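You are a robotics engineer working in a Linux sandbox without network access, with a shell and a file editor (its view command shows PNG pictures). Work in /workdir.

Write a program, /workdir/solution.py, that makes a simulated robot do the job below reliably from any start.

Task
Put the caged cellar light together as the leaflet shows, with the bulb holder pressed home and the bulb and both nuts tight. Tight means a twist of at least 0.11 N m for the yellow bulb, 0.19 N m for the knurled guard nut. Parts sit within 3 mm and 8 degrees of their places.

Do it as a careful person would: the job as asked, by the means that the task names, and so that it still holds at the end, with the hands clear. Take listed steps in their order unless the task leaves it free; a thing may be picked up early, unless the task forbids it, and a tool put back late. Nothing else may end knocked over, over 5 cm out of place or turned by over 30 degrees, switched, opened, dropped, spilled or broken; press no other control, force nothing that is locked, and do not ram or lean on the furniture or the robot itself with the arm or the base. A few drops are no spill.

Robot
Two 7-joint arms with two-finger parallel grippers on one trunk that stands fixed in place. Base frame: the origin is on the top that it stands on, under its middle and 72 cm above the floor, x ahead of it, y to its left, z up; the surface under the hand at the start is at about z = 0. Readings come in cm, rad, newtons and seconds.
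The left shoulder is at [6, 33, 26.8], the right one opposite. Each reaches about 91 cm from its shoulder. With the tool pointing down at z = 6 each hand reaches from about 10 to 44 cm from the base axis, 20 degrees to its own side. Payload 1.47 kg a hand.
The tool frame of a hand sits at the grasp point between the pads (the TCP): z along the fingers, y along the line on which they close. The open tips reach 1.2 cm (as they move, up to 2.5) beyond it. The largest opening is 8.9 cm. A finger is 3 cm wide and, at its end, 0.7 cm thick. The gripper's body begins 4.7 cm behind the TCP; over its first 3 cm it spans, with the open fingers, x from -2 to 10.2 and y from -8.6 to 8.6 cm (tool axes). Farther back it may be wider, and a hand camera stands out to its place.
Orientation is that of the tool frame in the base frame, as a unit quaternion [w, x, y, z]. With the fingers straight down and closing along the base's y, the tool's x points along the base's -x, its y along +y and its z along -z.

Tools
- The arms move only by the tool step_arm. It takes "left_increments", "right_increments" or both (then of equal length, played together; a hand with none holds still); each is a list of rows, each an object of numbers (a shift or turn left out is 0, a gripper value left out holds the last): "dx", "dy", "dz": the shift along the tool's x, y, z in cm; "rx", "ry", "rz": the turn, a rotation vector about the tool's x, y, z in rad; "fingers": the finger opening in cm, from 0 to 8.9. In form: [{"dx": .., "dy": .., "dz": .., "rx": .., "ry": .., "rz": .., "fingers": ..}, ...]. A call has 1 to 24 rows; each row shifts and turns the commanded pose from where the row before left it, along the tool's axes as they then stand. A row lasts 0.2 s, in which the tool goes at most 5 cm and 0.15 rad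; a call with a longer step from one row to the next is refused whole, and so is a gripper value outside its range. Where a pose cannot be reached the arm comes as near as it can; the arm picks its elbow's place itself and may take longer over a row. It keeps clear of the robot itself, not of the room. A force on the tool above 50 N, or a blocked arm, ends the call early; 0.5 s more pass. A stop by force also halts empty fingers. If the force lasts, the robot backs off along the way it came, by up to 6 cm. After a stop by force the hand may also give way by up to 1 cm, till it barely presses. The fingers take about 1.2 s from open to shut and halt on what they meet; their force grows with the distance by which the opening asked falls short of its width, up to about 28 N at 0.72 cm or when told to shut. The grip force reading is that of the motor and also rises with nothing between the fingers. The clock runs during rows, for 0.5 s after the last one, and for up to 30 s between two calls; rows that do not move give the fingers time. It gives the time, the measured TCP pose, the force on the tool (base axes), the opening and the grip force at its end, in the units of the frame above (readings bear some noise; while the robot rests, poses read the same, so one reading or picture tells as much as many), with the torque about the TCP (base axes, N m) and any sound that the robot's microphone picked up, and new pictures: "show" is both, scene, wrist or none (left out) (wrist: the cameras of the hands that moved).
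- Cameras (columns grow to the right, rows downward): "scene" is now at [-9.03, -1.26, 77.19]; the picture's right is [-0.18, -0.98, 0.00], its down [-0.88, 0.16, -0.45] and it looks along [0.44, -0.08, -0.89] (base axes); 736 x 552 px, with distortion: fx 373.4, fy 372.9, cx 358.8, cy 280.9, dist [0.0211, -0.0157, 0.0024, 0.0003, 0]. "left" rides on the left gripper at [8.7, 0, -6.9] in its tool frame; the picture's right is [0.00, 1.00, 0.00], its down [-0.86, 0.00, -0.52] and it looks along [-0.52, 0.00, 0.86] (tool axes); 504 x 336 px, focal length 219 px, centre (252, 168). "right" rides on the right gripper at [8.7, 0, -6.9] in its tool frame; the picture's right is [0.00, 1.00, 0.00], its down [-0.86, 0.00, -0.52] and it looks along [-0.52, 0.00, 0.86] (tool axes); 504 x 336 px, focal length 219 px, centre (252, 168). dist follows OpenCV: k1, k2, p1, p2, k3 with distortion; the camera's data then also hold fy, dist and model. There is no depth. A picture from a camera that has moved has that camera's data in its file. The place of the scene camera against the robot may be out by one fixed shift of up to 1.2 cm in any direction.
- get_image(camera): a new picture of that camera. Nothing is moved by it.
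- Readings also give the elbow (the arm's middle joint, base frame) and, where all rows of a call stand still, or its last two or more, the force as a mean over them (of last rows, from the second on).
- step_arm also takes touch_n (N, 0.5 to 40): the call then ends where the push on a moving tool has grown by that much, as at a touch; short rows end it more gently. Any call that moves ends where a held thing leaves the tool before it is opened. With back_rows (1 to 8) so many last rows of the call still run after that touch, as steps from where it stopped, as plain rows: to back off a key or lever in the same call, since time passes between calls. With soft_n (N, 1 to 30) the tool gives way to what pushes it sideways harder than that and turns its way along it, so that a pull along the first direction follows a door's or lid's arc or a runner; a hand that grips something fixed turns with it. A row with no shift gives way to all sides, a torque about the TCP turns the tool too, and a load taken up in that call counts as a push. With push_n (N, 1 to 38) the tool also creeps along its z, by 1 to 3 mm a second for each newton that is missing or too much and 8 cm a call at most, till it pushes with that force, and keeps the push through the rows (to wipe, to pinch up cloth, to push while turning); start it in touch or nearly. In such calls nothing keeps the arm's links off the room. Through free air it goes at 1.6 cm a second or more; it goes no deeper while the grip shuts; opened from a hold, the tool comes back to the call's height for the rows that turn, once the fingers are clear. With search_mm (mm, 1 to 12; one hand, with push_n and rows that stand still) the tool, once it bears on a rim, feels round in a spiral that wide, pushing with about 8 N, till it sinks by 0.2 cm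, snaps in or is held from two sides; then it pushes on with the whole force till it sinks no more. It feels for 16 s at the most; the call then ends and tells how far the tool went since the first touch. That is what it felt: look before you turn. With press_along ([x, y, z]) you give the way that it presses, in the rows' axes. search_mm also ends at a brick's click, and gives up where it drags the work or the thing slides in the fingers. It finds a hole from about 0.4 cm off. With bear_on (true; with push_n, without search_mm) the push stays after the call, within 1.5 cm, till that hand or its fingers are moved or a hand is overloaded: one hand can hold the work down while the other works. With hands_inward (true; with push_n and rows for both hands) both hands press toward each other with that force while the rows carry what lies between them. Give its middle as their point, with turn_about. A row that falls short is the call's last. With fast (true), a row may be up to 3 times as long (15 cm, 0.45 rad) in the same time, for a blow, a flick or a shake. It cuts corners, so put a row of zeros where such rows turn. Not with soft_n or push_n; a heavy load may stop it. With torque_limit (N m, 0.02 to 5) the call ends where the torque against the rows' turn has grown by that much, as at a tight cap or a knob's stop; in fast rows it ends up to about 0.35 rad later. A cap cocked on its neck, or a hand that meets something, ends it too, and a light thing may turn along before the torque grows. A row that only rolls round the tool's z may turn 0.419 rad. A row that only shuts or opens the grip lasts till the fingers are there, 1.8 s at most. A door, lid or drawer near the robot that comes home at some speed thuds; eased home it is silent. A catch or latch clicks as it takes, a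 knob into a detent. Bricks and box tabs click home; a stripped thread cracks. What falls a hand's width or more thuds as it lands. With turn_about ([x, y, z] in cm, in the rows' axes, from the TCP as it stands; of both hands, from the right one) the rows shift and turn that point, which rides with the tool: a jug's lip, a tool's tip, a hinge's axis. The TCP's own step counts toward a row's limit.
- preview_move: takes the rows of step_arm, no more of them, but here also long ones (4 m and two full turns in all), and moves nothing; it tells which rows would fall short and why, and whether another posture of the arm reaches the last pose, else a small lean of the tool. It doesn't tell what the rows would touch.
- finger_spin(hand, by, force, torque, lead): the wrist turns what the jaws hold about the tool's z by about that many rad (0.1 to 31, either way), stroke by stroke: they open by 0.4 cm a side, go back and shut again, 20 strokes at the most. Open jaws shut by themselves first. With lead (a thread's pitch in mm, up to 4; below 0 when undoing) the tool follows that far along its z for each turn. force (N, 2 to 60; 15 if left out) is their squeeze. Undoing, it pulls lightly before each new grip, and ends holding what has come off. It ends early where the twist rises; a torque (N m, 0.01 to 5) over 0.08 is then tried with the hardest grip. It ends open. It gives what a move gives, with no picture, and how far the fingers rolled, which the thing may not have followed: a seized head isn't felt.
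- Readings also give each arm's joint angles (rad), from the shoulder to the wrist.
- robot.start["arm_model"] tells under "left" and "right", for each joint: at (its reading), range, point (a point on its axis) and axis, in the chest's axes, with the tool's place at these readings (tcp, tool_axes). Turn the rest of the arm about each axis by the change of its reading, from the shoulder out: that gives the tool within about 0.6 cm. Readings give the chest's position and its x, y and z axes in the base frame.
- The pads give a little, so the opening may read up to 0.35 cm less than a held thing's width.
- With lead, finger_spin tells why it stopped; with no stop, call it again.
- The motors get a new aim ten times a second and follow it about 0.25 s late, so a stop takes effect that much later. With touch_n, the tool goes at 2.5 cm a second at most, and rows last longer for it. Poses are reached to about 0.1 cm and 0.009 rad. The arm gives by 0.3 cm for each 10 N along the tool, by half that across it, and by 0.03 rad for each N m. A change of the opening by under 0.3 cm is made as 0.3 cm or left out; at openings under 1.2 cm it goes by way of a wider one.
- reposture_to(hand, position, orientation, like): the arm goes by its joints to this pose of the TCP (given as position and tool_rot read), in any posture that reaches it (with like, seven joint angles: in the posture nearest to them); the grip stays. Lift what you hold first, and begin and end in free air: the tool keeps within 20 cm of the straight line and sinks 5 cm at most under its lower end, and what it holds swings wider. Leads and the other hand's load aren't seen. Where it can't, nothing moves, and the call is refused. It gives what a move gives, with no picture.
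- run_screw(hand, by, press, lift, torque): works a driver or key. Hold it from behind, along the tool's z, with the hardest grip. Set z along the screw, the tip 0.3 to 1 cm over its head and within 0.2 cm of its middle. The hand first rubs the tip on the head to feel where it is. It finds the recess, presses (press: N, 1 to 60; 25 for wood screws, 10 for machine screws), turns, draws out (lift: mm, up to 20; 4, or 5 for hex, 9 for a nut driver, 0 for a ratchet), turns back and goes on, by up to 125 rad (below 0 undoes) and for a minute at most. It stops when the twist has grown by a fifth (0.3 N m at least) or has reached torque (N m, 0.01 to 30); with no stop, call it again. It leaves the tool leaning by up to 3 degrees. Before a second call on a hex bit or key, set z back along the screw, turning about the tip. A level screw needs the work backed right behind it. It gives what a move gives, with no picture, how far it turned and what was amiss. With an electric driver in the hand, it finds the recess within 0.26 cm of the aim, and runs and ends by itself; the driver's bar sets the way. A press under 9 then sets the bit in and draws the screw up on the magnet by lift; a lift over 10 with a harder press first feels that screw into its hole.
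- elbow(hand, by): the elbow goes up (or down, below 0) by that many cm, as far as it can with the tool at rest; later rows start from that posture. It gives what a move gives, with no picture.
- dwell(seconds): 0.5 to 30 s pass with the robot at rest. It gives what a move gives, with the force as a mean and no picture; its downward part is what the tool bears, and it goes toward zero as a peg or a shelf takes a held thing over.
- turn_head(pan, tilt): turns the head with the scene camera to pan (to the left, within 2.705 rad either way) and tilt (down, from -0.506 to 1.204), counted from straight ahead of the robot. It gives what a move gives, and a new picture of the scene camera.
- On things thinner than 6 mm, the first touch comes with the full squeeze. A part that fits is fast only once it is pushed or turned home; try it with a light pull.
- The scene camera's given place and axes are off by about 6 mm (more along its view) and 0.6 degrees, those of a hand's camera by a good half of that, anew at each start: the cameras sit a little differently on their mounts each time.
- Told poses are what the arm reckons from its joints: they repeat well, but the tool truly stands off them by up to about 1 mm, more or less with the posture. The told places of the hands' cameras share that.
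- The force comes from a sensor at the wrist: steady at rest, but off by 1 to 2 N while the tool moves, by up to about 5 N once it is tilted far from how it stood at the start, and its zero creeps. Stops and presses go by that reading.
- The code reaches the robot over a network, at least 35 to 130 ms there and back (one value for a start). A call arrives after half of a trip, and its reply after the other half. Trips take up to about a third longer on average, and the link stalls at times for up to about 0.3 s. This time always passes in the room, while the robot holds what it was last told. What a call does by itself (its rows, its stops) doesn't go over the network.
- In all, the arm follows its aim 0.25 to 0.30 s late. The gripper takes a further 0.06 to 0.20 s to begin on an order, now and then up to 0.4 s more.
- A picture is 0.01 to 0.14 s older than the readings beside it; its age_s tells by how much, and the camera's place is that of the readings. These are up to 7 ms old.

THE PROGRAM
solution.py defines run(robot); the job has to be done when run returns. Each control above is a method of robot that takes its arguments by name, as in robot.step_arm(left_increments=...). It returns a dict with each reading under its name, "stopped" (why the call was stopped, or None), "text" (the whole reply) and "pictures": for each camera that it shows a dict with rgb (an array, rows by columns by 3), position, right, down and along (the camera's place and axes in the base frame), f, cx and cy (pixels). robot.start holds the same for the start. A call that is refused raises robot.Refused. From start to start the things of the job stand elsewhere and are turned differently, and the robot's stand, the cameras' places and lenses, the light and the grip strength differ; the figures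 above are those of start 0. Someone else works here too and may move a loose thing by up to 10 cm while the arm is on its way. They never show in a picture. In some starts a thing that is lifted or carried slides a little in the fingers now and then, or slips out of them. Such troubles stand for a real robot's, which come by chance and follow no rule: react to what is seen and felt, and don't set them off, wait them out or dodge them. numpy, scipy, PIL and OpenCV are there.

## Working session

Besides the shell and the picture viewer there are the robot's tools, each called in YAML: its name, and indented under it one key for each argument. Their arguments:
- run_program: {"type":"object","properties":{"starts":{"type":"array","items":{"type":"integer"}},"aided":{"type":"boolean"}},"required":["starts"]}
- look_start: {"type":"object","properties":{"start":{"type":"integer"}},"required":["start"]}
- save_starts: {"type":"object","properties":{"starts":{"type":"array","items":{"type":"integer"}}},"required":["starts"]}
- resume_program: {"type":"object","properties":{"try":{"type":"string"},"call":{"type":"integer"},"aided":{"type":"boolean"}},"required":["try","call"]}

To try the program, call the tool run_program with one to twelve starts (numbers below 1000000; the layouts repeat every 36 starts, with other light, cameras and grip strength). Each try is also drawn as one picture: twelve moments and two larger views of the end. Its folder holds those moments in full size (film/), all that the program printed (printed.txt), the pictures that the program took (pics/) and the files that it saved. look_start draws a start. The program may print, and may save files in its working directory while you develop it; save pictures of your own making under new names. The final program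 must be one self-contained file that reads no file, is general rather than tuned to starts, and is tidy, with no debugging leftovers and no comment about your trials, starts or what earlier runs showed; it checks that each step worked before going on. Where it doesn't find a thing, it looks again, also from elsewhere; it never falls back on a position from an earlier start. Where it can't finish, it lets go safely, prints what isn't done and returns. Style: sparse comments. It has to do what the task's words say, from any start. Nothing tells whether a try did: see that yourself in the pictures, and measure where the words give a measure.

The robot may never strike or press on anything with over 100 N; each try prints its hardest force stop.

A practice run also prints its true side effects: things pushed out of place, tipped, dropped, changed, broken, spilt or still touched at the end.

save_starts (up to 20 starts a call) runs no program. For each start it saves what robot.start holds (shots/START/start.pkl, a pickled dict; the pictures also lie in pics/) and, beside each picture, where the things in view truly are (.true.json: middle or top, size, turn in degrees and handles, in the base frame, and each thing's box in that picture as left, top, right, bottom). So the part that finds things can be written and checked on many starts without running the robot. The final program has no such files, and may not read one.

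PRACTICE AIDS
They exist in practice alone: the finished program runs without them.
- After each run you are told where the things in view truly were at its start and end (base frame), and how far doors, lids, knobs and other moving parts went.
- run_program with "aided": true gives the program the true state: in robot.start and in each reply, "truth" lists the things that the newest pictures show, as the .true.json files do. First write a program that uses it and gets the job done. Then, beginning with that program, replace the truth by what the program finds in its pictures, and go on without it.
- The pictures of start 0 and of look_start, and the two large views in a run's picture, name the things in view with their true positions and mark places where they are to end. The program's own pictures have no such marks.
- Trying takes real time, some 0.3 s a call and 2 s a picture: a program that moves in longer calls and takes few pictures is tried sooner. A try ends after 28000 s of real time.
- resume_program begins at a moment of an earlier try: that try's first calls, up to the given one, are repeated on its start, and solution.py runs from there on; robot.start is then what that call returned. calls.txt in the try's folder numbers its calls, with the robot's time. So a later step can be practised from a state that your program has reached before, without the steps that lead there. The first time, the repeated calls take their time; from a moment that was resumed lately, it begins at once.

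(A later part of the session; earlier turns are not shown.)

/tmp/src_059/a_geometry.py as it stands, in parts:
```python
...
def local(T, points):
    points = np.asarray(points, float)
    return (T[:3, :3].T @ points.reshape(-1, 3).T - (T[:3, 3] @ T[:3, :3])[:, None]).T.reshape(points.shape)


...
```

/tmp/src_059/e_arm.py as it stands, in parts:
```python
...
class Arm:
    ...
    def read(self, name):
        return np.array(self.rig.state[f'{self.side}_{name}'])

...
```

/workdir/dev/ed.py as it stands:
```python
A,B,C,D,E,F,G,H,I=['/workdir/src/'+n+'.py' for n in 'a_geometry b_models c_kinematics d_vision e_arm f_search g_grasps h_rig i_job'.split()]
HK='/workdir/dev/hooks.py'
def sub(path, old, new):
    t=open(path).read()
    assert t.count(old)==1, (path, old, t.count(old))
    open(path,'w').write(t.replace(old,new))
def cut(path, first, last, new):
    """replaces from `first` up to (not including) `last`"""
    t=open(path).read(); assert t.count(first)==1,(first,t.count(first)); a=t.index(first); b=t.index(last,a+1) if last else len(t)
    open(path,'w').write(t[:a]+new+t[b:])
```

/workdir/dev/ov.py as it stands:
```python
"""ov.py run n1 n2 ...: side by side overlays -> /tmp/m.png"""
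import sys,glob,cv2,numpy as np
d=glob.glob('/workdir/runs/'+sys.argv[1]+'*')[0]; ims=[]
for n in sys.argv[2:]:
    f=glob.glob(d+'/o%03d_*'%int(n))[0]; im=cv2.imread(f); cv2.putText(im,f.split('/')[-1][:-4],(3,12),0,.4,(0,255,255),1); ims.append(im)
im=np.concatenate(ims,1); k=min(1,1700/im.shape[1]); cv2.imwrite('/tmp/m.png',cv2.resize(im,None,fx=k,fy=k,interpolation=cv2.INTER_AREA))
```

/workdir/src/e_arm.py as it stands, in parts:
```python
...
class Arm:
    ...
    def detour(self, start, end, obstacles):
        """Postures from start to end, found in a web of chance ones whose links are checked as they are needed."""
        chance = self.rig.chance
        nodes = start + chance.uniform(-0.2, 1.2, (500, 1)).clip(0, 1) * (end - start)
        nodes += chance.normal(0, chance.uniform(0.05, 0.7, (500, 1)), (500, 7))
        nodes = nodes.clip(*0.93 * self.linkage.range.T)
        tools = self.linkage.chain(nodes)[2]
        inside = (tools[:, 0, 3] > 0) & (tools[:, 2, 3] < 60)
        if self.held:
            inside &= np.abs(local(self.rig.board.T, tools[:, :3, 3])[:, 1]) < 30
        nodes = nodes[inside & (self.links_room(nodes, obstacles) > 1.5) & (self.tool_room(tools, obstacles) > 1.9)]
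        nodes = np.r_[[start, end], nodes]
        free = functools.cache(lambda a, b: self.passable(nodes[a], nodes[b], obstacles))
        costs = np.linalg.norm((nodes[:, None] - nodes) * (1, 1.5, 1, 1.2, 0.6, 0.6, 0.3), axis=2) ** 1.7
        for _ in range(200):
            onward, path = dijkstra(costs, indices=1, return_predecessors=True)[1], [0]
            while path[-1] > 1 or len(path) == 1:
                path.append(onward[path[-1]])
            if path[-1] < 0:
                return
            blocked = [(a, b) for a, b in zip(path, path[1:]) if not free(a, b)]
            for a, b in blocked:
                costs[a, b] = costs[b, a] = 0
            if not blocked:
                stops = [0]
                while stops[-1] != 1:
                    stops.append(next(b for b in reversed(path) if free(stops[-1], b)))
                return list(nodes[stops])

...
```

run_program:
  starts: [109,110,111,113,114,115,116,118,119,120,122,123]

```text
start 109: the program ran to its end; ended at 1404 s after 794 calls; force stops 0; side effects: none; picture: runs/059_start109/film.png
truly, at the start (base frame, cm): copper collar middle [19.9, -31.0, 1.6], turned 143.0 degrees; globe gasket middle [26.2, 13.8, 2.3], turned -90.0 degrees; glass globe middle [45.4, -5.6, 6.1], turned -144.0 degrees; wire guard middle [40.5, 13.8, 7.7], turned 94.0 degrees; porcelain bulb holder middle [36.2, -26.0, 4.2], turned -90.0 degrees; yellow bulb middle [42.9, -40.5, 1.7], turned -60.0 degrees; knurled guard nut middle [27.2, -37.9, 2.0], turned 165.0 degrees; knurled guard nut middle [18.6, -21.3, 0.8], turned -73.0 degrees; cellar light leaflet middle [61.5, -13.0, 13.3], turned -91.0 degrees; light base middle [31.8, -11.0, 3.9], turned -90.0 degrees;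 light parts board middle [31.2, -11.0, 1.6], turned -90.0 degrees; barrel holder middle [44.0, 31.3, 4.0], turned -90.0 degrees; projector lamp middle [34.8, 31.3, 4.6], turned -90.0 degrees
truly, at the end (base frame, cm): copper collar middle [31.4, -11.5, 7.1], turned -108.0 degrees; globe gasket middle [31.4, -11.5, 4.4], turned -97.0 degrees; glass globe middle [31.4, -11.6, 10.3], turned -160.0 degrees; wire guard middle [31.4, -11.5, 11.8], turned 87.0 degrees; porcelain bulb holder middle [31.4, -11.5, 6.5], turned -92.0 degrees; yellow bulb middle [31.4, -11.4, 10.5], turned -135.0 degrees; knurled guard nut middle [31.7, -4.3, 6.4], turned 85.0 degrees; knurled guard nut middle [31.2, -18.7, 6.4], turned -71.0 degrees; lamp hood middle [42.5, 85.5, 5.0], turned -90.0 degrees; projector base middle [29.3, 61.8, 5.9], turned -90.0 degrees; steel-framed lens middle [29.5, 85.4, 3.7], turned -90.0 degrees; projector leaflet middle [63.3, 59.0, 13.3], turned -90.0 degrees; colour slide middle [29.5, 88.5, 3.7], turned -90.0 degrees
calls 794 cpu 160 troubles 0

start 110: the program ran to its end; ended at 0 s after 0 calls; force stops 0; side effects: none; picture: runs/059_start110/film.png
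truly, at the start (base frame, cm): copper collar middle [18.8, -12.5, 1.4], turned -99.0 degrees; globe gasket middle [26.2, 13.8, 2.3], turned -90.0 degrees; glass globe middle [16.5, -1.7, 5.6], turned 8.0 degrees; wire guard middle [43.3, 10.8, 7.4], turned -136.0 degrees; porcelain bulb holder middle [36.2, -26.0, 4.2], turned -90.0 degrees; yellow bulb middle [49.0, -3.5, 1.8], turned -125.0 degrees; knurled guard nut middle [17.7, -21.8, 0.8], turned -178.0 degrees; knurled guard nut middle [19.2, -34.8, 0.8], turned 131.0 degrees; cellar light leaflet middle [62.3, -10.1, 13.3], turned -89.0 degrees; light base middle [31.8, -11.0, 3.9], turned -90.0 degrees; light parts board middle [31.2, -11.0, 1.6], turned -90.0 degrees; barrel holder middle [44.0, 31.3, 4.0], turned -90.0 degrees; projector lamp middle [34.8, 31.3, 4.6], turned -90.0 degrees
truly, at the end (base frame, cm): copper collar middle [18.8, -12.5, 1.4], turned -99.0 degrees; globe gasket middle [26.2, 13.8, 2.3], turned -90.0 degrees; glass globe middle [16.5, -1.7, 5.6], turned 8.0 degrees; wire guard middle [43.3, 10.8, 7.4], turned -136.0 degrees; porcelain bulb holder middle [36.2, -26.0, 4.2], turned -90.0 degrees; yellow bulb middle [49.0, -3.5, 1.8], turned -125.0 degrees; knurled guard nut middle [17.7, -21.8, 0.8], turned -178.0 degrees; knurled guard nut middle [19.2, -34.8, 0.8], turned 131.0 degrees; cellar light leaflet middle [62.3, -10.1, 13.3], turned -89.0 degrees; light base middle [31.8, -11.0, 3.9], turned -90.0 degrees; light parts board middle [31.2, -11.0, 1.6], turned -90.0 degrees; barrel holder middle [44.0, 31.3, 4.0], turned -90.0 degrees; projector lamp middle [34.8, 31.3, 4.6], turned -90.0 degrees
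EXC  line 88, in local
    return (T[:3, :3].T @ points.reshape(-1, 3).T - (T[:3, 3] @ T[:3, :3])[:, None]).T.reshape(points.shape)
            ~^^^^^^^^
TypeError: 'NoneType' object is not subscriptable

calls 0 cpu 2 troubles 0

start 111: the program ran to its end; ended at 1460 s after 845 calls; force stops 0; side effects: none; picture: runs/059_start111/film.png
truly, at the start (base frame, cm): copper collar middle [21.9, 7.4, 2.0], turned -137.0 degrees; globe gasket middle [26.2, 18.8, 2.3], turned -90.0 degrees; glass globe middle [39.7, 17.8, 6.8], turned -91.0 degrees; wire guard middle [45.5, -0.5, 6.5], turned 71.0 degrees; porcelain bulb holder middle [36.2, -21.0, 4.2], turned -90.0 degrees; yellow bulb middle [48.6, -20.1, 1.8], turned 130.0 degrees; knurled guard nut middle [43.8, -27.1, 0.8], turned -28.0 degrees; knurled guard nut middle [16.5, -25.3, 0.8], turned 119.0 degrees; light base middle [31.8, -6.0, 3.9], turned -90.0 degrees; light parts board middle [31.2, -6.0, 1.6], turned -90.0 degrees; cellar light leaflet middle [63.4, -6.0, 13.3], turned -90.0 degrees; projector lamp middle [34.8, 36.3, 4.6], turned -90.0 degrees; barrel holder middle [44.0, 36.3, 4.0], turned -90.0 degrees; knurled hood nut middle [26.5, 35.0, 1.8], turned -90.0 degrees; projector parts board middle [36.0, 40.8, 1.4], turned -90.0 degrees
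truly, at the end (base frame, cm): copper collar middle [31.2, -6.0, 7.1], turned -141.0 degrees; globe gasket middle [31.1, -6.0, 4.4], turned -104.0 degrees; glass globe middle [31.1, -6.0, 10.3], turned -132.0 degrees; wire guard middle [31.1, -5.9, 11.8], turned 87.0 degrees; porcelain bulb holder middle [31.2, -5.9, 6.5], turned -93.0 degrees; yellow bulb middle [31.2, -5.9, 10.5], turned -16.0 degrees; knurled guard nut middle [30.9, -13.1, 6.4], turned -38.0 degrees; knurled guard nut middle [31.5, 1.3, 6.4], turned -56.0 degrees; projector base middle [29.3, 66.8, 5.9], turned -90.0 degrees; projector leaflet middle [63.3, 64.0, 13.3], turned -90.0 degrees; lamp hood middle [42.5, 90.5, 5.0], turned -90.0 degrees; lens barrel middle [44.7, 44.7, 3.6], turned -90.0 degrees; slide carrier middle [37.0, 44.3, 3.3], turned 0.0 degrees; fan wheel middle [31.5, 45.3, 2.2], turned -90.0 degrees; fan cap middle [25.5, 46.4, 1.6], turned -90.0 degrees
calls 845 cpu 171 troubles 1

start 113: the program ran to its end; ended at 0 s after 0 calls; force stops 0; side effects: none; picture: runs/059_start113/film.png
truly, at the start (base frame, cm): copper collar middle [20.3, -37.1, 1.7], turned 114.0 degrees; globe gasket middle [26.2, 13.8, 2.3], turned -90.0 degrees; glass globe middle [22.6, 3.2, 6.8], turned -17.0 degrees; wire guard middle [38.6, 12.2, 7.7], turned 78.0 degrees; porcelain bulb holder middle [36.2, -26.0, 4.2], turned -90.0 degrees; yellow bulb middle [14.6, -2.4, 1.8], turned 63.0 degrees; knurled guard nut middle [42.2, -26.6, 1.1], turned -50.0 degrees; knurled guard nut middle [19.0, -19.5, 0.8], turned -139.0 degrees; cellar light leaflet middle [58.9, -13.4, 13.3], turned -96.0 degrees; light base middle [31.8, -11.0, 3.9], turned -90.0 degrees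; light parts board middle [31.2, -11.0, 1.6], turned -90.0 degrees; barrel holder middle [44.0, 31.3, 4.0], turned -90.0 degrees; projector lamp middle [34.8, 31.3, 4.6], turned -90.0 degrees
truly, at the end (base frame, cm): copper collar middle [20.3, -37.1, 1.7], turned 114.0 degrees; globe gasket middle [26.2, 13.8, 2.3], turned -90.0 degrees; glass globe middle [22.6, 3.2, 6.8], turned -17.0 degrees; wire guard middle [38.6, 12.2, 7.7], turned 78.0 degrees; porcelain bulb holder middle [36.2, -26.0, 4.2], turned -90.0 degrees; yellow bulb middle [14.6, -2.4, 1.8], turned 63.0 degrees; knurled guard nut middle [42.2, -26.6, 1.1], turned -50.0 degrees; knurled guard nut middle [19.0, -19.5, 0.8], turned -139.0 degrees; cellar light leaflet middle [58.9, -13.4, 13.3], turned -96.0 degrees; light base middle [31.8, -11.0, 3.9], turned -90.0 degrees; light parts board middle [31.2, -11.0, 1.6], turned -90.0 degrees; barrel holder middle [44.0, 31.3, 4.0], turned -90.0 degrees; projector lamp middle [34.8, 31.3, 4.6], turned -90.0 degrees
EXC  line 88, in local
    return (T[:3, :3].T @ points.reshape(-1, 3).T - (T[:3, 3] @ T[:3, :3])[:, None]).T.reshape(points.shape)
            ~^^^^^^^^
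TypeError: 'NoneType' object is not subscriptable

calls 0 cpu 2 troubles 0

start 114: the program ran to its end; ended at 0 s after 0 calls; force stops 0; side effects: none; picture: runs/059_start114/film.png
truly, at the start (base frame, cm): copper collar middle [39.9, -26.5, 0.8], turned 20.0 degrees; globe gasket middle [21.2, 13.8, 2.3], turned -90.0 degrees; glass globe middle [12.0, -15.7, 6.1], turned 9.0 degrees; wire guard middle [41.0, 8.4, 7.0], turned -66.0 degrees; porcelain bulb holder middle [31.2, -26.0, 4.2], turned -90.0 degrees; yellow bulb middle [26.2, -37.6, 3.0], turned 160.0 degrees; knurled guard nut middle [35.6, -7.0, 2.0], turned 134.0 degrees; knurled guard nut middle [39.5, -38.7, 0.8], turned -60.0 degrees; cellar light leaflet middle [58.4, -11.0, 13.3], turned -90.0 degrees; light base middle [26.8, -11.0, 3.9], turned -90.0 degrees; light parts board middle [26.2, -11.0, 1.6], turned -90.0 degrees; barrel holder middle [39.0, 31.3, 4.0], turned -90.0 degrees
truly, at the end (base frame, cm): copper collar middle [39.9, -26.5, 0.8], turned 20.0 degrees; globe gasket middle [21.2, 13.8, 2.3], turned -90.0 degrees; glass globe middle [12.0, -15.7, 6.1], turned 9.0 degrees; wire guard middle [41.0, 8.4, 7.0], turned -66.0 degrees; porcelain bulb holder middle [31.2, -26.0, 4.2], turned -90.0 degrees; yellow bulb middle [26.2, -37.6, 3.0], turned 160.0 degrees; knurled guard nut middle [35.6, -7.0, 2.0], turned 134.0 degrees; knurled guard nut middle [39.5, -38.7, 0.8], turned -60.0 degrees; cellar light leaflet middle [58.4, -11.0, 13.3], turned -90.0 degrees; light base middle [26.8, -11.0, 3.9], turned -90.0 degrees; light parts board middle [26.2, -11.0, 1.6], turned -90.0 degrees; barrel holder middle [39.0, 31.3, 4.0], turned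 -90.0 degrees
EXC  line 88, in local
    return (T[:3, :3].T @ points.reshape(-1, 3).T - (T[:3, 3] @ T[:3, :3])[:, None]).T.reshape(points.shape)
            ~^^^^^^^^
TypeError: 'NoneType' object is not subscriptable

calls 0 cpu 2 troubles 0

start 115: the program ran to its end; ended at 1470 s after 876 calls; force stops 0; side effects: none; picture: runs/059_start115/film.png
truly, at the start (base frame, cm): copper collar middle [20.8, 4.0, 1.9], turned -7.0 degrees; globe gasket middle [26.2, 13.8, 2.3], turned -90.0 degrees; glass globe middle [17.6, -24.1, 6.2], turned 4.0 degrees; wire guard middle [40.5, 14.8, 7.7], turned 158.0 degrees; porcelain bulb holder middle [36.2, -26.0, 4.2], turned -90.0 degrees; yellow bulb middle [30.2, -33.7, 3.0], turned -26.0 degrees; knurled guard nut middle [40.8, -37.1, 2.0], turned 0.0 degrees; knurled guard nut middle [44.8, -13.7, 0.8], turned -151.0 degrees; light base middle [31.8, -11.0, 3.9], turned -90.0 degrees; light parts board middle [31.2, -11.0, 1.6], turned -90.0 degrees; cellar light leaflet middle [59.0, -19.0, 13.3], turned -90.0 degrees
truly, at the end (base frame, cm): copper collar middle [31.5, -11.5, 7.1], turned -10.0 degrees; globe gasket middle [31.5, -11.6, 4.4], turned -100.0 degrees; glass globe middle [31.5, -11.6, 10.3], turned 47.0 degrees; wire guard middle [31.6, -11.5, 11.8], turned 86.0 degrees; porcelain bulb holder middle [31.6, -11.5, 6.5], turned -93.0 degrees; yellow bulb middle [31.6, -11.5, 10.5], turned -174.0 degrees; knurled guard nut middle [31.2, -18.7, 6.4], turned -167.0 degrees; knurled guard nut middle [31.9, -4.4, 6.4], turned 163.0 degrees; lamp hood middle [42.5, 85.5, 5.0], turned -90.0 degrees; projector base middle [29.3, 61.8, 5.9], turned -90.0 degrees; projector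 leaflet middle [63.3, 59.0, 13.3], turned -90.0 degrees; colour slide middle [29.5, 88.5, 3.7], turned -90.0 degrees
calls 876 cpu 190 troubles 0

start 116: the program ran to its end; ended at 1468 s after 844 calls; force stops 0; side effects: none; picture: runs/059_start116/film.png
truly, at the start (base frame, cm): copper collar middle [40.4, -19.4, 0.8], turned 100.0 degrees; globe gasket middle [21.2, 18.8, 2.3], turned -90.0 degrees; glass globe middle [21.2, 9.0, 6.8], turned -90.0 degrees; wire guard middle [37.8, 14.8, 7.5], turned 40.0 degrees; porcelain bulb holder middle [31.2, -21.0, 4.2], turned -90.0 degrees; yellow bulb middle [18.5, -22.2, 2.9], turned 73.0 degrees; knurled guard nut middle [14.0, 2.9, 0.8], turned 77.0 degrees; knurled guard nut middle [37.9, -33.1, 0.8], turned -72.0 degrees; cellar light leaflet middle [58.4, -6.0, 13.3], turned -90.0 degrees; light base middle [26.8, -6.0, 3.9], turned -90.0 degrees; light parts board middle [26.2, -6.0, 1.6], turned -90.0 degrees
truly, at the end (base frame, cm): copper collar middle [26.1, -6.0, 7.1], turned 97.0 degrees; globe gasket middle [26.0, -6.0, 4.4], turned -32.0 degrees; glass globe middle [26.0, -6.0, 10.3], turned -108.0 degrees; wire guard middle [26.0, -5.9, 11.8], turned 87.0 degrees; porcelain bulb holder middle [26.1, -5.9, 6.5], turned -92.0 degrees; yellow bulb middle [26.1, -6.0, 10.5], turned -159.0 degrees; knurled guard nut middle [26.4, 1.3, 6.4], turned -75.0 degrees; knurled guard nut middle [25.8, -13.1, 6.4], turned 97.0 degrees; projector leaflet middle [58.3, 64.0, 13.3], turned -90.0 degrees; projector base middle [24.3, 66.8, 5.9], turned -90.0 degrees; lamp hood middle [37.5, 90.5, 5.0], turned -90.0 degrees; lens barrel middle [39.7, 44.7, 3.6], turned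 -90.0 degrees; slide carrier middle [32.0, 44.3, 3.3], turned 0.0 degrees; fan wheel middle [26.5, 45.3, 2.2], turned -90.0 degrees
calls 844 cpu 200 troubles 0

start 118: the program ran to its end; ended at 1491 s after 897 calls; force stops 0; side effects: none; picture: runs/059_start118/film.png
truly, at the start (base frame, cm): copper collar middle [13.6, 0.9, 0.8], turned -38.0 degrees; globe gasket middle [21.2, 18.8, 2.3], turned -90.0 degrees; glass globe middle [39.8, -7.8, 6.2], turned -167.0 degrees; wire guard middle [40.2, 14.0, 7.1], turned -108.0 degrees; porcelain bulb holder middle [31.2, -21.0, 4.2], turned -90.0 degrees; yellow bulb middle [41.7, -22.1, 1.8], turned -20.0 degrees; knurled guard nut middle [12.4, -16.4, 0.8], turned 77.0 degrees; knurled guard nut middle [25.0, -32.5, 2.0], turned 46.0 degrees; cellar light leaflet middle [57.7, -1.8, 13.3], turned -92.0 degrees; light base middle [26.8, -6.0, 3.9], turned -90.0 degrees; light parts board middle [26.2, -6.0, 1.6], turned -90.0 degrees
truly, at the end (base frame, cm): copper collar middle [26.5, -6.3, 7.1], turned -84.0 degrees; globe gasket middle [26.4, -6.4, 4.4], turned -89.0 degrees; glass globe middle [26.5, -6.3, 10.3], turned 175.0 degrees; wire guard middle [26.4, -6.3, 11.8], turned -93.0 degrees; porcelain bulb holder middle [26.5, -6.3, 6.5], turned -93.0 degrees; yellow bulb middle [26.5, -6.3, 10.5], turned 126.0 degrees; knurled guard nut middle [26.8, 0.9, 6.4], turned -27.0 degrees; knurled guard nut middle [26.2, -13.5, 6.4], turned 60.0 degrees; projector leaflet middle [58.3, 64.0, 13.3], turned -90.0 degrees; lamp hood middle [37.5, 90.5, 5.0], turned -90.0 degrees; lens barrel middle [39.7, 44.7, 3.6], turned -90.0 degrees; slide carrier middle [32.0, 44.3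, 3.3], turned 0.0 degrees; fan wheel middle [26.5, 45.3, 2.2], turned -90.0 degrees
calls 897 cpu 171 troubles 0

start 119: the program ran to its end; ended at 1509 s after 863 calls; force stops 0; side effects: none; picture: runs/059_start119/film.png
truly, at the start (base frame, cm): copper collar middle [17.2, -25.4, 0.8], turned 33.0 degrees; globe gasket middle [26.2, 13.8, 2.3], turned -90.0 degrees; glass globe middle [12.2, -15.0, 3.2], turned -93.0 degrees; wire guard middle [41.1, 6.7, 7.7], turned -12.0 degrees; porcelain bulb holder middle [36.2, -26.0, 4.2], turned -90.0 degrees; yellow bulb middle [48.1, -21.5, 1.8], turned 40.0 degrees; knurled guard nut middle [31.6, -39.0, 2.0], turned 39.0 degrees; knurled guard nut middle [43.9, -40.7, 0.8], turned -166.0 degrees; cellar light leaflet middle [62.7, -15.7, 13.3], turned -88.0 degrees; light base middle [31.8, -11.0, 3.9], turned -90.0 degrees; light parts board middle [31.2, -11.0, 1.6], turned -90.0 degrees
truly, at the end (base frame, cm): copper collar middle [31.4, -11.1, 7.1], turned 19.0 degrees; globe gasket middle [31.3, -11.1, 4.4], turned -88.0 degrees; glass globe middle [31.3, -11.0, 10.3], turned -106.0 degrees; wire guard middle [31.3, -11.0, 11.8], turned -94.0 degrees; porcelain bulb holder middle [31.4, -11.0, 6.5], turned -93.0 degrees; yellow bulb middle [31.4, -11.0, 10.5], turned 147.0 degrees; knurled guard nut middle [31.8, -3.9, 6.4], turned -99.0 degrees; knurled guard nut middle [30.9, -18.2, 6.4], turned 159.0 degrees; lamp hood middle [42.5, 85.5, 5.0], turned -90.0 degrees; projector base middle [29.3, 61.8, 5.9], turned -90.0 degrees; projector leaflet middle [63.3, 59.0, 13.3], turned -90.0 degrees; colour slide middle [29.5, 88.5, 3.7], turned -90.0 degrees
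calls 863 cpu 167 troubles 2

start 120: the program ran to its end; ended at 1589 s after 932 calls; force stops 0; side effects: none; picture: runs/059_start120/film.png
truly, at the start (base frame, cm): copper collar middle [12.3, -23.6, 0.8], turned -171.0 degrees; globe gasket middle [21.2, 18.8, 2.3], turned -90.0 degrees; glass globe middle [12.4, 0.0, 5.6], turned 159.0 degrees; wire guard middle [38.3, 11.6, 7.5], turned 149.0 degrees; porcelain bulb holder middle [31.2, -21.0, 4.2], turned -90.0 degrees; yellow bulb middle [40.9, -31.0, 1.8], turned 6.0 degrees; knurled guard nut middle [39.9, -12.2, 0.8], turned 78.0 degrees; knurled guard nut middle [31.2, -37.2, 1.2], turned 180.0 degrees; light base middle [26.8, -6.0, 3.9], turned -90.0 degrees; light parts board middle [26.2, -6.0, 1.6], turned -90.0 degrees; cellar light leaflet middle [57.8, -3.1, 13.3], turned -90.0 degrees
truly, at the end (base frame, cm): copper collar middle [26.4, -6.3, 7.1], turned 139.0 degrees; globe gasket middle [26.4, -6.3, 4.4], turned -39.0 degrees; glass globe middle [26.4, -6.2, 10.3], turned 153.0 degrees; wire guard middle [26.3, -6.2, 11.8], turned 86.0 degrees; porcelain bulb holder middle [26.4, -6.2, 6.5], turned -93.0 degrees; yellow bulb middle [26.4, -6.2, 10.5], turned 178.0 degrees; knurled guard nut middle [26.8, 1.0, 6.4], turned 31.0 degrees; knurled guard nut middle [26.0, -13.4, 6.4], turned 149.0 degrees; projector leaflet middle [58.4, 64.0, 13.3], turned -90.0 degrees; projector base middle [24.3, 66.7, 5.9], turned -90.0 degrees; lamp hood middle [37.5, 90.5, 5.0], turned -90.0 degrees; lens barrel middle [39.7, 44.6, 3.6], turned -90.0 degrees; slide carrier middle [32.0, 44.3, 3.3], turned 0.0 degrees; fan wheel middle [26.5, 45.3, 2.2], turned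 -90.0 degrees
calls 932 cpu 173 troubles 2

start 122: the program ran to its end; ended at 1402 s after 796 calls; force stops 0; side effects: none; picture: runs/059_start122/film.png
truly, at the start (base frame, cm): copper collar middle [11.6, 7.8, 0.8], turned -47.0 degrees; globe gasket middle [21.2, 18.8, 2.3], turned -90.0 degrees; glass globe middle [12.7, -14.6, 5.6], turned -34.0 degrees; wire guard middle [35.6, 16.2, 7.7], turned 37.0 degrees; porcelain bulb holder middle [31.2, -21.0, 4.2], turned -90.0 degrees; yellow bulb middle [34.8, -35.2, 2.8], turned 5.0 degrees; knurled guard nut middle [22.5, -22.8, 2.0], turned -14.0 degrees; knurled guard nut middle [13.8, -0.5, 0.8], turned -39.0 degrees; cellar light leaflet middle [58.3, -4.3, 13.3], turned -90.0 degrees; light base middle [26.8, -6.0, 3.9], turned -90.0 degrees; light parts board middle [26.2, -6.0, 1.6], turned -90.0 degrees
truly, at the end (base frame, cm): copper collar middle [26.3, -5.8, 7.1], turned -141.0 degrees; globe gasket middle [26.2, -5.9, 4.4], turned -92.0 degrees; glass globe middle [26.2, -5.9, 10.3], turned -7.0 degrees; wire guard middle [26.2, -5.8, 11.8], turned 86.0 degrees; porcelain bulb holder middle [26.3, -5.8, 6.5], turned -93.0 degrees; yellow bulb middle [26.3, -5.8, 10.5], turned 176.0 degrees; knurled guard nut middle [25.9, -13.0, 6.4], turned -30.0 degrees; knurled guard nut middle [26.7, 1.3, 6.4], turned 172.0 degrees; projector leaflet middle [58.3, 64.0, 13.3], turned -90.0 degrees; lamp hood middle [37.5, 90.5, 5.0], turned -90.0 degrees; lens barrel middle [39.7, 44.7, 3.6], turned -90.0 degrees; slide carrier middle [32.0, 44.3, 3.3], turned 0.0 degrees; fan wheel middle [26.5, 45.3, 2.2], turned -90.0 degrees
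calls 796 cpu 189 troubles 0

start 123: the program ran to its end; ended at 1504 s after 880 calls; force stops 0; side effects: none; picture: runs/059_start123/film.png
truly, at the start (base frame, cm): copper collar middle [26.2, -30.0, 2.0], turned 139.0 degrees; globe gasket middle [26.2, 13.8, 2.3], turned -90.0 degrees; glass globe middle [12.1, -11.7, 3.1], turned -80.0 degrees; wire guard middle [45.4, 2.6, 7.1], turned 94.0 degrees; porcelain bulb holder middle [36.2, -26.0, 4.2], turned -90.0 degrees; yellow bulb middle [42.4, -38.8, 2.5], turned 7.0 degrees; knurled guard nut middle [17.2, -31.7, 0.8], turned -123.0 degrees; knurled guard nut middle [44.1, -13.2, 0.8], turned -32.0 degrees; light base middle [31.8, -11.0, 3.9], turned -90.0 degrees; light parts board middle [31.2, -11.0, 1.6], turned -90.0 degrees; cellar light leaflet middle [60.9, -15.8, 13.3], turned -91.0 degrees
truly, at the end (base frame, cm): copper collar middle [31.2, -11.0, 7.1], turned 152.0 degrees; globe gasket middle [31.1, -11.1, 4.4], turned -97.0 degrees; glass globe middle [31.1, -11.0, 10.3], turned -163.0 degrees; wire guard middle [31.1, -11.0, 11.8], turned 87.0 degrees; porcelain bulb holder middle [31.1, -11.0, 6.5], turned -93.0 degrees; yellow bulb middle [31.1, -11.0, 10.5], turned -38.0 degrees; knurled guard nut middle [31.5, -3.8, 6.4], turned 99.0 degrees; knurled guard nut middle [30.7, -18.2, 6.4], turned 5.0 degrees; lamp hood middle [42.5, 85.5, 5.0], turned -90.0 degrees; projector base middle [29.3, 61.7, 5.9], turned -90.0 degrees; projector leaflet middle [63.4, 59.0, 13.3], turned -90.0 degrees
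calls 880 cpu 162 troubles 1
```

```bash
cd /workdir; tail -22 runs/059_start110/log.txt | cut -c1-160; grep -n "toward_edge" -B3 -A3 src/e_arm.py; grep -n "board\.T" src/e_arm.py; for s in 109 111 115 116 118 119 120 122 123; do echo "== $s $(grep -c 'no low way' runs/059_start$s/log.txt)"; grep -E "TROUBLE|REFUSED|thud|NUDGE|TAMP" runs/059_start$s/log.txt | cut -c1-170; done
```

```text
  File "solution.py", line 1182, in park
    if np.abs(self.joints - PARKED)[:6].max() > 0.25 and not self.go(self.parking):
                                                             ~~~~~~~^^^^^^^^^^^^^^
  File "solution.py", line 1159, in go
    route = self.route(*way)
  File "solution.py", line 2401, in _rt
    r=_route(s,goal,high); ro=len(high)<2
  File "solution.py", line 1088, in route
    start = self.aloft(self.joints, obstacles, canopies[0]) if canopies else self.joints
            ~~~~~~~~~~^^^^^^^^^^^^^^^^^^^^^^^^^^^^^^^^^^^^^
  File "solution.py", line 1053, in aloft
    if self.passable(q, end, obstacles):
       ~~~~~~~~~~~~~^^^^^^^^^^^^^^^^^^^
  File "solution.py", line 1026, in passable
    toward_edge = -local(self.rig.board.T, tools[:, :3, 3])[:, 1]
                   ~~~~~^^^^^^^^^^^^^^^^^^^^^^^^^^^^^^^^^^^
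  File "solution.py", line 88, in local
    return (T[:3, :3].T @ points.reshape(-1, 3).T - (T[:3, 3] @ T[:3, :3])[:, None]).T.reshape(points.shape)
            ~^^^^^^^^
TypeError: 'NoneType' object is not subscriptable

END cpu 2
197-        if room.min() < min(0.5, room[0]) - 0.2:
198-            return False
199-        tools = self.linkage.chain(q)[2]
200:        toward_edge = -local(self.rig.board.T, tools[:, :3, 3])[:, 1]
201:        if self.held and toward_edge.max() > max(toward_edge[0], toward_edge[-1], 28) + 2:
202-            return False
203-        room = self.tool_room(tools, obstacles)
204-        gone = np.r_[0, np.cumsum(np.linalg.norm(np.diff(tools[:, :3, 3], axis=0), axis=1))]
200:        toward_edge = -local(self.rig.board.T, tools[:, :3, 3])[:, 1]
239:            inside &= np.abs(local(self.rig.board.T, tools[:, :3, 3])[:, 1]) < 30
== 109 0
== 111 0
TROUBLE the globe is no longer where it was
== 115 0
== 116 0
== 118 1
== 119 1
  #229 reposture_to REFUSED it found no way there; nothing moved {'hand': 'left', 'position': [53.3, 17.95, 55.65], 'orientation': [0.67, -0.52, 0.18, -0.5], 'like': [-0.
TROUBLE reposture_to was refused: it found no way there; nothing moved
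TROUBLE the hand did not come round the right nut
== 120 1
TROUBLE the left nut has turned too far in the hand
  #654 reposture_to REFUSED it found no way there; nothing moved {'hand': 'right', 'position': [26.25, -18.26, 21.41], 'orientation': [-0.1, 0.89, -0.38, -0.24], 'like': 
TROUBLE reposture_to was refused: it found no way there; nothing moved
== 122 1
== 123 1
TROUBLE the gasket is not on its seat
TAMP right tilt 54 [ 32.25 -11.     7.13]
TAMP right tilt 54 [ 32.22 -10.95   7.14]
```

```bash
cd /workdir && cat dev/res.py | head -30; for s in 109 111 115 116 118 119 120 122 123; do echo "$s $(grep -c 'heard: snap' runs/059_start$s/log.txt) $(grep TIGHT runs/059_start$s/log.txt | awk '{print $(NF-5)}' | tr '\n' ' ')"; done
```

```text
import glob as _g
LIMIT=6
def run(robot):
    p=Proxy(robot); job=Job(p); out=[]
    try:
        for path,first,last,call in CASES:
            d=_pk.load(open('/workdir/runs/'+path,'rb'))
            t=float(open('/workdir/runs/'+path.split('/')[0]+'/calls.txt').read().split('\n')[call-1].split()[1])
            if abs(t-robot.start['t'])<1.0: break
        else: print('no case',robot.start['t']); return
        restore(job,'/workdir/runs/'+path,call)
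        if first==3:
            g=job.parts[3]; g.T,g.seated,g.done=None,False,False; g.left_at=(job.base.T@g.seat)[:3,3]
        for part in job.parts[first:last+1]:
            job.complete(part); out.append(part.name[:2]+str(job.failures))
    except Exception: log(_tb.format_exc()); print('EXC',_tb.format_exc()[-200:])
    print(path,'calls',p.n,out)
CASES=[('049_start64/snap_bulb_holder.pkl',0,0,290)]
109 1 0.180 0.229 0.278 0.077 0.153 0.225 0.268 0.269 
111 1 0.175 0.285 0.089 0.140 0.247 0.301 0.293 
115 1 0.180 0.196 0.252 0.279 0.137 0.209 0.280 0.271 
116 1 0.175 0.099 0.244 0.266 0.152 0.252 0.281 0.285 
118 1 0.190 0.185 0.259 0.275 0.120 0.155 0.273 0.257 0.288 
119 1 0.180 0.231 0.246 0.134 0.215 0.293 0.276 
120 1 0.175 0.145 0.257 0.263 0.083 0.141 0.239 0.282 0.281 
122 1 0.180 0.248 0.252 0.114 0.308 0.293 
123 1 0.190 0.190 0.293 0.160 0.260 0.296 0.279 
```

```bash
cd /workdir && cat > /tmp/e8.py <<'EOF'
exec(open('/workdir/dev/ed.py').read())
sub(E,"""        toward_edge = -local(self.rig.board.T, tools[:, :3, 3])[:, 1]
        if self.held and toward_edge.max() > max(toward_edge[0], toward_edge[-1], 28) + 2:
            return False
""","""        if self.held:
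            toward_edge = -local(self.rig.board.T, tools[:, :3, 3])[:, 1]
            if toward_edge.max() > max(toward_edge[0], toward_edge[-1], 28) + 2:
                return False
""")
EOF
python /tmp/e8.py
n=$(grep -n "turned too far" runs/059_start120/log.txt | head -1 | cut -d: -f1); sed -n "$((n-16)),$((n+26))p" runs/059_start120/log.txt | cut -c1-200
```

```text
  #365 t644 repost r   [ 40.01 -12.34  20.04] F [-1.   0.4 -0.1] Tz -0.040 w 1.2 
  #366 t645 step_a r 1  [ 40.   -12.32  20.01] F [-0.8  0.2 -0.1] Tz -0.030 w 4.01 
  #367 t646 repost r   [ 39.91 -12.85  18.93] F [-1.2 -0.2 -0.2] Tz -0.040 w 4.01 
  #368 t648 repost r   [ 39.93 -12.89   8.88] F [-0.9 -0.2 -0.4] Tz -0.040 w 4.01 
  #370 t650 step_a r 9 {'touch_n': 6} [ 39.97 -12.9    4.07] F [-1.   0.  -0.1] Tz -0.040 w 4.01 
  #371 t652 step_a r 5 {'touch_n': 5} [ 39.99 -12.83   2.89] F [-1.   0.1 -0.2] Tz -0.050 w 4.01 
STAYS left nut 0.5 True 0.36 
  #373 t654 step_a r 1  [ 39.99 -12.83   2.9 ] F [-1.3  0.2 -0.2] Tz -0.050 w 2.33 
  #374 t655 step_a r 5 {'touch_n': 12} [ 39.97 -12.88   4.88] F [-0.6  0.1 -0.7] Tz -0.030 w 2.33 
  #375 t657 step_a r 5  [ 39.99 -12.9    8.86] F [-0.7  0.3 -0.4] Tz -0.030 w 2.33 
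  #376 t658 repost r   [ 40.   -12.92  11.48] F [-0.9 -0.1 -0.6] Tz -0.040 w 2.33 
  #377 t661 repost r   [29.31  2.32 19.51] F [-0.2  0.2 -1.3] Tz 0.000 w 2.33 
  #378 t662 repost r   [26.89  1.35 12.07] F [ 0.   0.1 -1.5] Tz -0.010 w 2.33 
  #379 t665 repost l   [47.55 26.51 39.82] F [-0.8  0.4  0.2] Tz 0.030 w 3.79 
  #380 t668 repost l   [36.11 -4.82 21.84] F [-0.6 -0.1  0.5] Tz 0.000 w 3.79 
SIGHT left nut rel [-0.35 -0.55  3.15] tilt 13.8 yaw 150.2 grip [-0.34  0.04  2.9 ] 1.1 like [0.35 0.16] base [26.52 -6.29  0.01] -1.6 [0.23 0.33] o033
TROUBLE the left nut has turned too far in the hand
  #383 t670 step_a r 1  [26.91  1.34 12.07] F [ 0.2  0.1 -1.1] Tz -0.010 w 2.33 
  #384 t672 repost l   [50.94 26.93 30.64] F [-1.   0.2  0.9] Tz 0.020 w 3.79 
  #385 t673 repost l   [51.48 29.02 33.1 ] F [-0.8  0.  -0.1] Tz 0.050 w 3.79 
  #386 t675 repost l   [45.26 59.74 39.03] F [-0.4  0.   0.2] Tz 0.020 w 3.79 
  #387 t677 repost l   [38.41 68.88 37.59] F [-0.4  0.1  0.6] Tz 0.010 w 3.79 
no low way
  #388 t679 repost r   [29.31  2.24 19.5 ] F [ 0.   0.5 -1. ] Tz 0.010 w 2.33 
  #389 t680 repost r   [35.43 -4.49 22.16] F [-0.3  0.3 -1.2] Tz -0.010 w 2.33 
  #390 t682 repost r   [ 39.94 -12.88  18.96] F [-1.   0.1 -0.7] Tz -0.030 w 2.33 
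  #391 t684 repost r   [ 39.95 -12.86   8.91] F [-1.   0.1 -1.1] Tz -0.040 w 2.33 
  #392 t688 step_a r 21 {'touch_n': 5} [ 39.97 -12.78   2.9 ] F [-1.3  0.1 -0.6] Tz -0.050 w 2.33 
  #393 t690 step_a r 1  [ 39.96 -12.8    2.89] F [-1.1  0.4 -0.2] Tz -0.040 w 3.05 
  #394 t691 step_a r 1  [ 39.96 -12.8    2.89] F [-1.1  0.5 -0.3] Tz -0.040 w 3.96 
  #395 t692 step_a r 4 {'touch_n': 8} [ 39.95 -12.81   4.31] F [-0.8  0.1 -0.5] Tz -0.030 w 3.96 
  #396 t694 step_a r 5  [ 39.94 -12.79   8.89] F [-1.   0.  -0.5] Tz -0.040 w 3.96 
  #397 t696 repost r   [ 39.92 -12.84  18.99] F [-1.1  0.1 -0.1] Tz -0.040 w 3.96 
  #398 t698 repost r   [ 37.69 -15.68  20.66] F [-0.2  0.6 -0.4] Tz -0.020 w 3.96 
  #400 t701 repost r   [ 40.93 -13.57  20.1 ] F [-1.1 -0.3 -0.9] Tz -0.060 w 3.96 
  #401 t702 repost r   [ 40.9  -13.53  10.12] F [-1.3 -0.3 -0.8] Tz -0.070 w 3.96 
  #403 t704 repost r   [ 40.78 -13.52  20.13] F [-1.  -0.1 -1. ] Tz -0.050 w 3.96 
  #404 t707 repost r   [ 38.46 -13.14  20.1 ] F [-1.1  0.7  0.6] Tz -0.070 w 3.96 
  #405 t708 repost r   [ 38.42 -13.06  10.09] F [-1.4  0.8  0.9] Tz -0.090 w 3.96 
search left nut 2 [ 39.96 -12.07   0.03] tilt 3.8 yaw -60.3 0.59
LOCATED left nut [ 39.96 -12.14   0.  ] tilt 0.0 yaw -60.3 like 0.59 o034 cpu 129
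PLAN left nut right cost 2.9 gap 0.0 tilts 15 15 final cpu 132
  #407 t714 repost r   [ 38.42 -13.05  20.1 ] F [-0.9  0.4  0.5] Tz -0.050 w 3.96 
```

```bash
cd /workdir && n=$(grep -n "gasket is not on" runs/059_start123/log.txt | head -1 | cut -d: -f1); sed -n "$((n-26)),$((n+44))p" runs/059_start123/log.txt | grep -v repost | cut -c1-200; n=$(grep -n "did not come round" runs/059_start119/log.txt | head -1 | cut -d: -f1); sed -n "$((n-10)),$((n+14))p" runs/059_start119/log.txt | grep -v repost | cut -c1-200
```

```text
  #229 t420 step_a r 7 {'touch_n': 8} [ 32.63 -13.85  25.12] F [-0.1  0.2  0.3] Tz 0.010 w 1.24 
SIGHT gasket rel [ 0.16 -0.02 18.8 ] tilt 8.1 yaw -5.2 grip [-0.07 -2.62  2.44] 0.7 like [0.43 0.57] base [ 31.33 -11.17   0.01] -2.5 [0.4  0.34] o016
  #232 t422 step_a l 1  [28.46 -3.64 24.41] F [-0.1  0.3  0.9] Tz -0.140 w 1.96 
  #233 t424 step_a l 11 {'touch_n': 5} [29.56 -6.41 23.99] F [0.1 0.3 0.7] Tz -0.170 w 1.96 
  #234 t426 step_a l 1  [29.56 -6.4  23.97] F [0.  0.3 0.5] Tz -0.180 w 0.52 
  #235 t427 step_a r 1  [ 32.63 -13.85  25.15] F [-0.2  0.2  0.4] Tz 0.010 w 2.03 
  #236 t428 step_a r 1  [ 32.63 -13.85  25.14] F [-0.1  0.1  0.5] Tz 0.010 w 2.65 
  #237 t429 step_a r 4 {'touch_n': 8} [ 32.62 -14.04  26.61] F [-0.5  0.3  0.2] Tz 0.000 w 2.65 
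  #238 t430 step_a r 3  [ 32.7  -14.32  29.11] F [-0.1  0.3  0.3] Tz 0.000 w 2.65 
SIGHT gasket rel [ 0.17 -0.02 18.87] tilt 8.2 yaw 114.7 grip [-0.02 -0.19  5.23] 90.3 like [0.43 0.27] base [ 31.32 -11.2    0.01] -2.6 [0.36 0.44] o017
  #243 t437 step_a l 13 {'touch_n': 6} [29.42 -6.41 16.55] F [0.  0.  0.9] Tz -0.150 w 0.49 
SIGHT gasket rel [ 0.08 -0.06 11.42] tilt 8.5 yaw 114.6 grip [ 0.02 -0.19  5.24] 90.6 like [0.43 0.56] base [ 31.29 -11.15   0.01] -2.5 [0.33 0.38] o018
  #246 t439 step_a l 1 {'touch_n': 6} [29.3  -6.31 16.48] F [0.1 0.3 0.8] Tz -0.180 w 0.49 
  #247 t442 step_a l 11 {'touch_n': 6} [29.31 -6.28 10.09] F [0.3 0.2 0.8] Tz -0.190 w 0.49 
SIGHT gasket rel [0.02 0.05 4.99] tilt 8.2 yaw 114.7 grip [ 0.08 -0.19  5.27] 90.7 like [0.38 0.42] base [ 31.3  -11.13   0.01] -2.6 [0.35 0.35] o019
  #250 t443 step_a l 1 {'touch_n': 6} [29.29 -6.28 10.09] F [0.2 0.4 0.9] Tz -0.190 w 0.49 
  #251 t446 step_a l 10 {'touch_n': 3} [29.26 -6.18  7.35] F [-0.2  0.3  0.8] Tz -0.130 w 0.49 
  #252 t448 step_a l 6 {'touch_n': 3} [29.24 -6.18  6.82] F [-0.2  0.3  1.1] Tz -0.120 w 0.49 
  #253 t449 step_a l 1  [29.26 -6.17  6.71] F [0.3 0.3 0.7] Tz -0.190 w 1.21 
  #254 t451 step_a l 4 {'touch_n': 8} [28.69 -4.76  6.92] F [0.4 0.4 0.8] Tz -0.200 w 1.21 
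  #255 t452 step_a l 2  [28.29 -3.87  7.06] F [0.2 0.1 1. ] Tz -0.180 w 1.21 
  #256 t454 step_a l 10  [28.23 -3.82 17.13] F [0.2 0.4 0.8] Tz -0.200 w 1.21 
SEAT gasket [-0.2   0.33  0.89] tilt 12.2 yaw 133.2 like 0.46 2 False base [ 31.32 -11.14   0.01] -2.4 o020
TROUBLE the gasket is not on its seat
SEAT gasket [-0.18  0.32  1.03] tilt 14.1 yaw 86.4 like 0.46 2 False base [ 31.37 -11.2    0.01] -2.6 o021
TAMP right tilt 54 [ 32.25 -11.     7.13]
  #268 t476 step_a r 1  [32.6  -3.96 20.04] F [-0.5  0.2  0.1] Tz 0.030 w 5.44 
  #271 t484 step_a r 24 {'touch_n': 10} [ 32.16 -11.07  11.96] F [-0.1 -0.3 -0.5] Tz -0.050 w 5.44 
  #272 t488 step_a r 16 {'touch_n': 10} [ 32.1  -11.07   7.37] F [ 0.5 -2.6  7.6] Tz -0.060 w 5.47 
  #273 t492 step_a r 20  [ 32.24 -10.96  19.16] F [ 0.3 -0.2 -0.4] Tz -0.050 w 5.44 
SEAT gasket [-0.15  0.3   0.91] tilt 16.1 yaw 86.2 like 0.47 2 False base [ 31.34 -11.15   0.01] -2.7 o022
TAMP right tilt 54 [ 32.22 -10.95   7.14]
  #281 t507 step_a r 24 {'touch_n': 16} [ 32.15 -10.98  11.93] F [ 0.2 -0.3 -0.3] Tz -0.050 w 5.44 
  #282 t511 step_a r 16 {'touch_n': 16} [ 32.07 -11.04   7.34] F [-0.7 -1.5  6.5] Tz -0.010 w 5.44 
  #283 t516 step_a r 20  [ 32.17 -10.93  19.11] F [ 0.1 -0.4 -0.5] Tz -0.070 w 5.44 
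SEAT gasket [-0.13  0.34  0.88] tilt 15.5 yaw 133.2 like 0.47 2 False base [ 31.35 -11.13   0.01] -2.8 o023
SNAP gasket call 288
search globe 2 [ 17.83 -11.09   3.44] tilt 93.3 yaw 12.9 0.43
LOCATED globe [ 17.82 -11.1    3.45] tilt 93.4 yaw 13.0 like 0.43 o024 cpu 100
PLAN globe right cost 4.1 gap 0.0 tilts 48 45 final cpu 106
search right nut 2 [ 43.87 -40.68   0.  ] tilt 2.3 yaw -179.7 0.50
LOCATED right nut [ 43.81 -40.71   0.  ] tilt 0.0 yaw -179.7 like 0.50 o037 cpu 126
PLAN right nut right cost 3.2 gap 0.0 tilts 15 15 final cpu 132
  #585 t1054 step_a r 8 {'touch_n': 6} [ 43.45 -40.33   4.15] F [-0.2  0.3 -0.2] Tz 0.010 w 4.0 
  #586 t1056 step_a r 5 {'touch_n': 5} [ 43.45 -40.37   3.23] F [ 0.8 -0.8 -0.3] Tz 0.030 w 4.0 STOP stopped in row 5 (right hand): touch
  #587 t1058 step_a r 10  [ 43.44 -40.38   8.97] F [-0.3  0.2 -0.2] Tz 0.010 w 4.0 
TROUBLE the hand did not come round the right nut
search right nut 2 [ 43.79 -40.72  -0.04] tilt 1.3 yaw 120.4 0.40
LOCATED right nut [ 43.76 -40.69  -0.  ] tilt 0.0 yaw 120.4 like 0.39 o038 cpu 142
PLAN right nut right cost 3.1 gap 0.0 tilts 15 15 final cpu 149
  #602 t1098 step_a r 8 {'touch_n': 6} [ 44.25 -40.57   4.15] F [ 0.   1.  -0.4] Tz 0.030 w 4.0 
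```

```bash
cd /workdir && python dev/ov.py 059_start123 20 21 23
```

```text
(no output)
```

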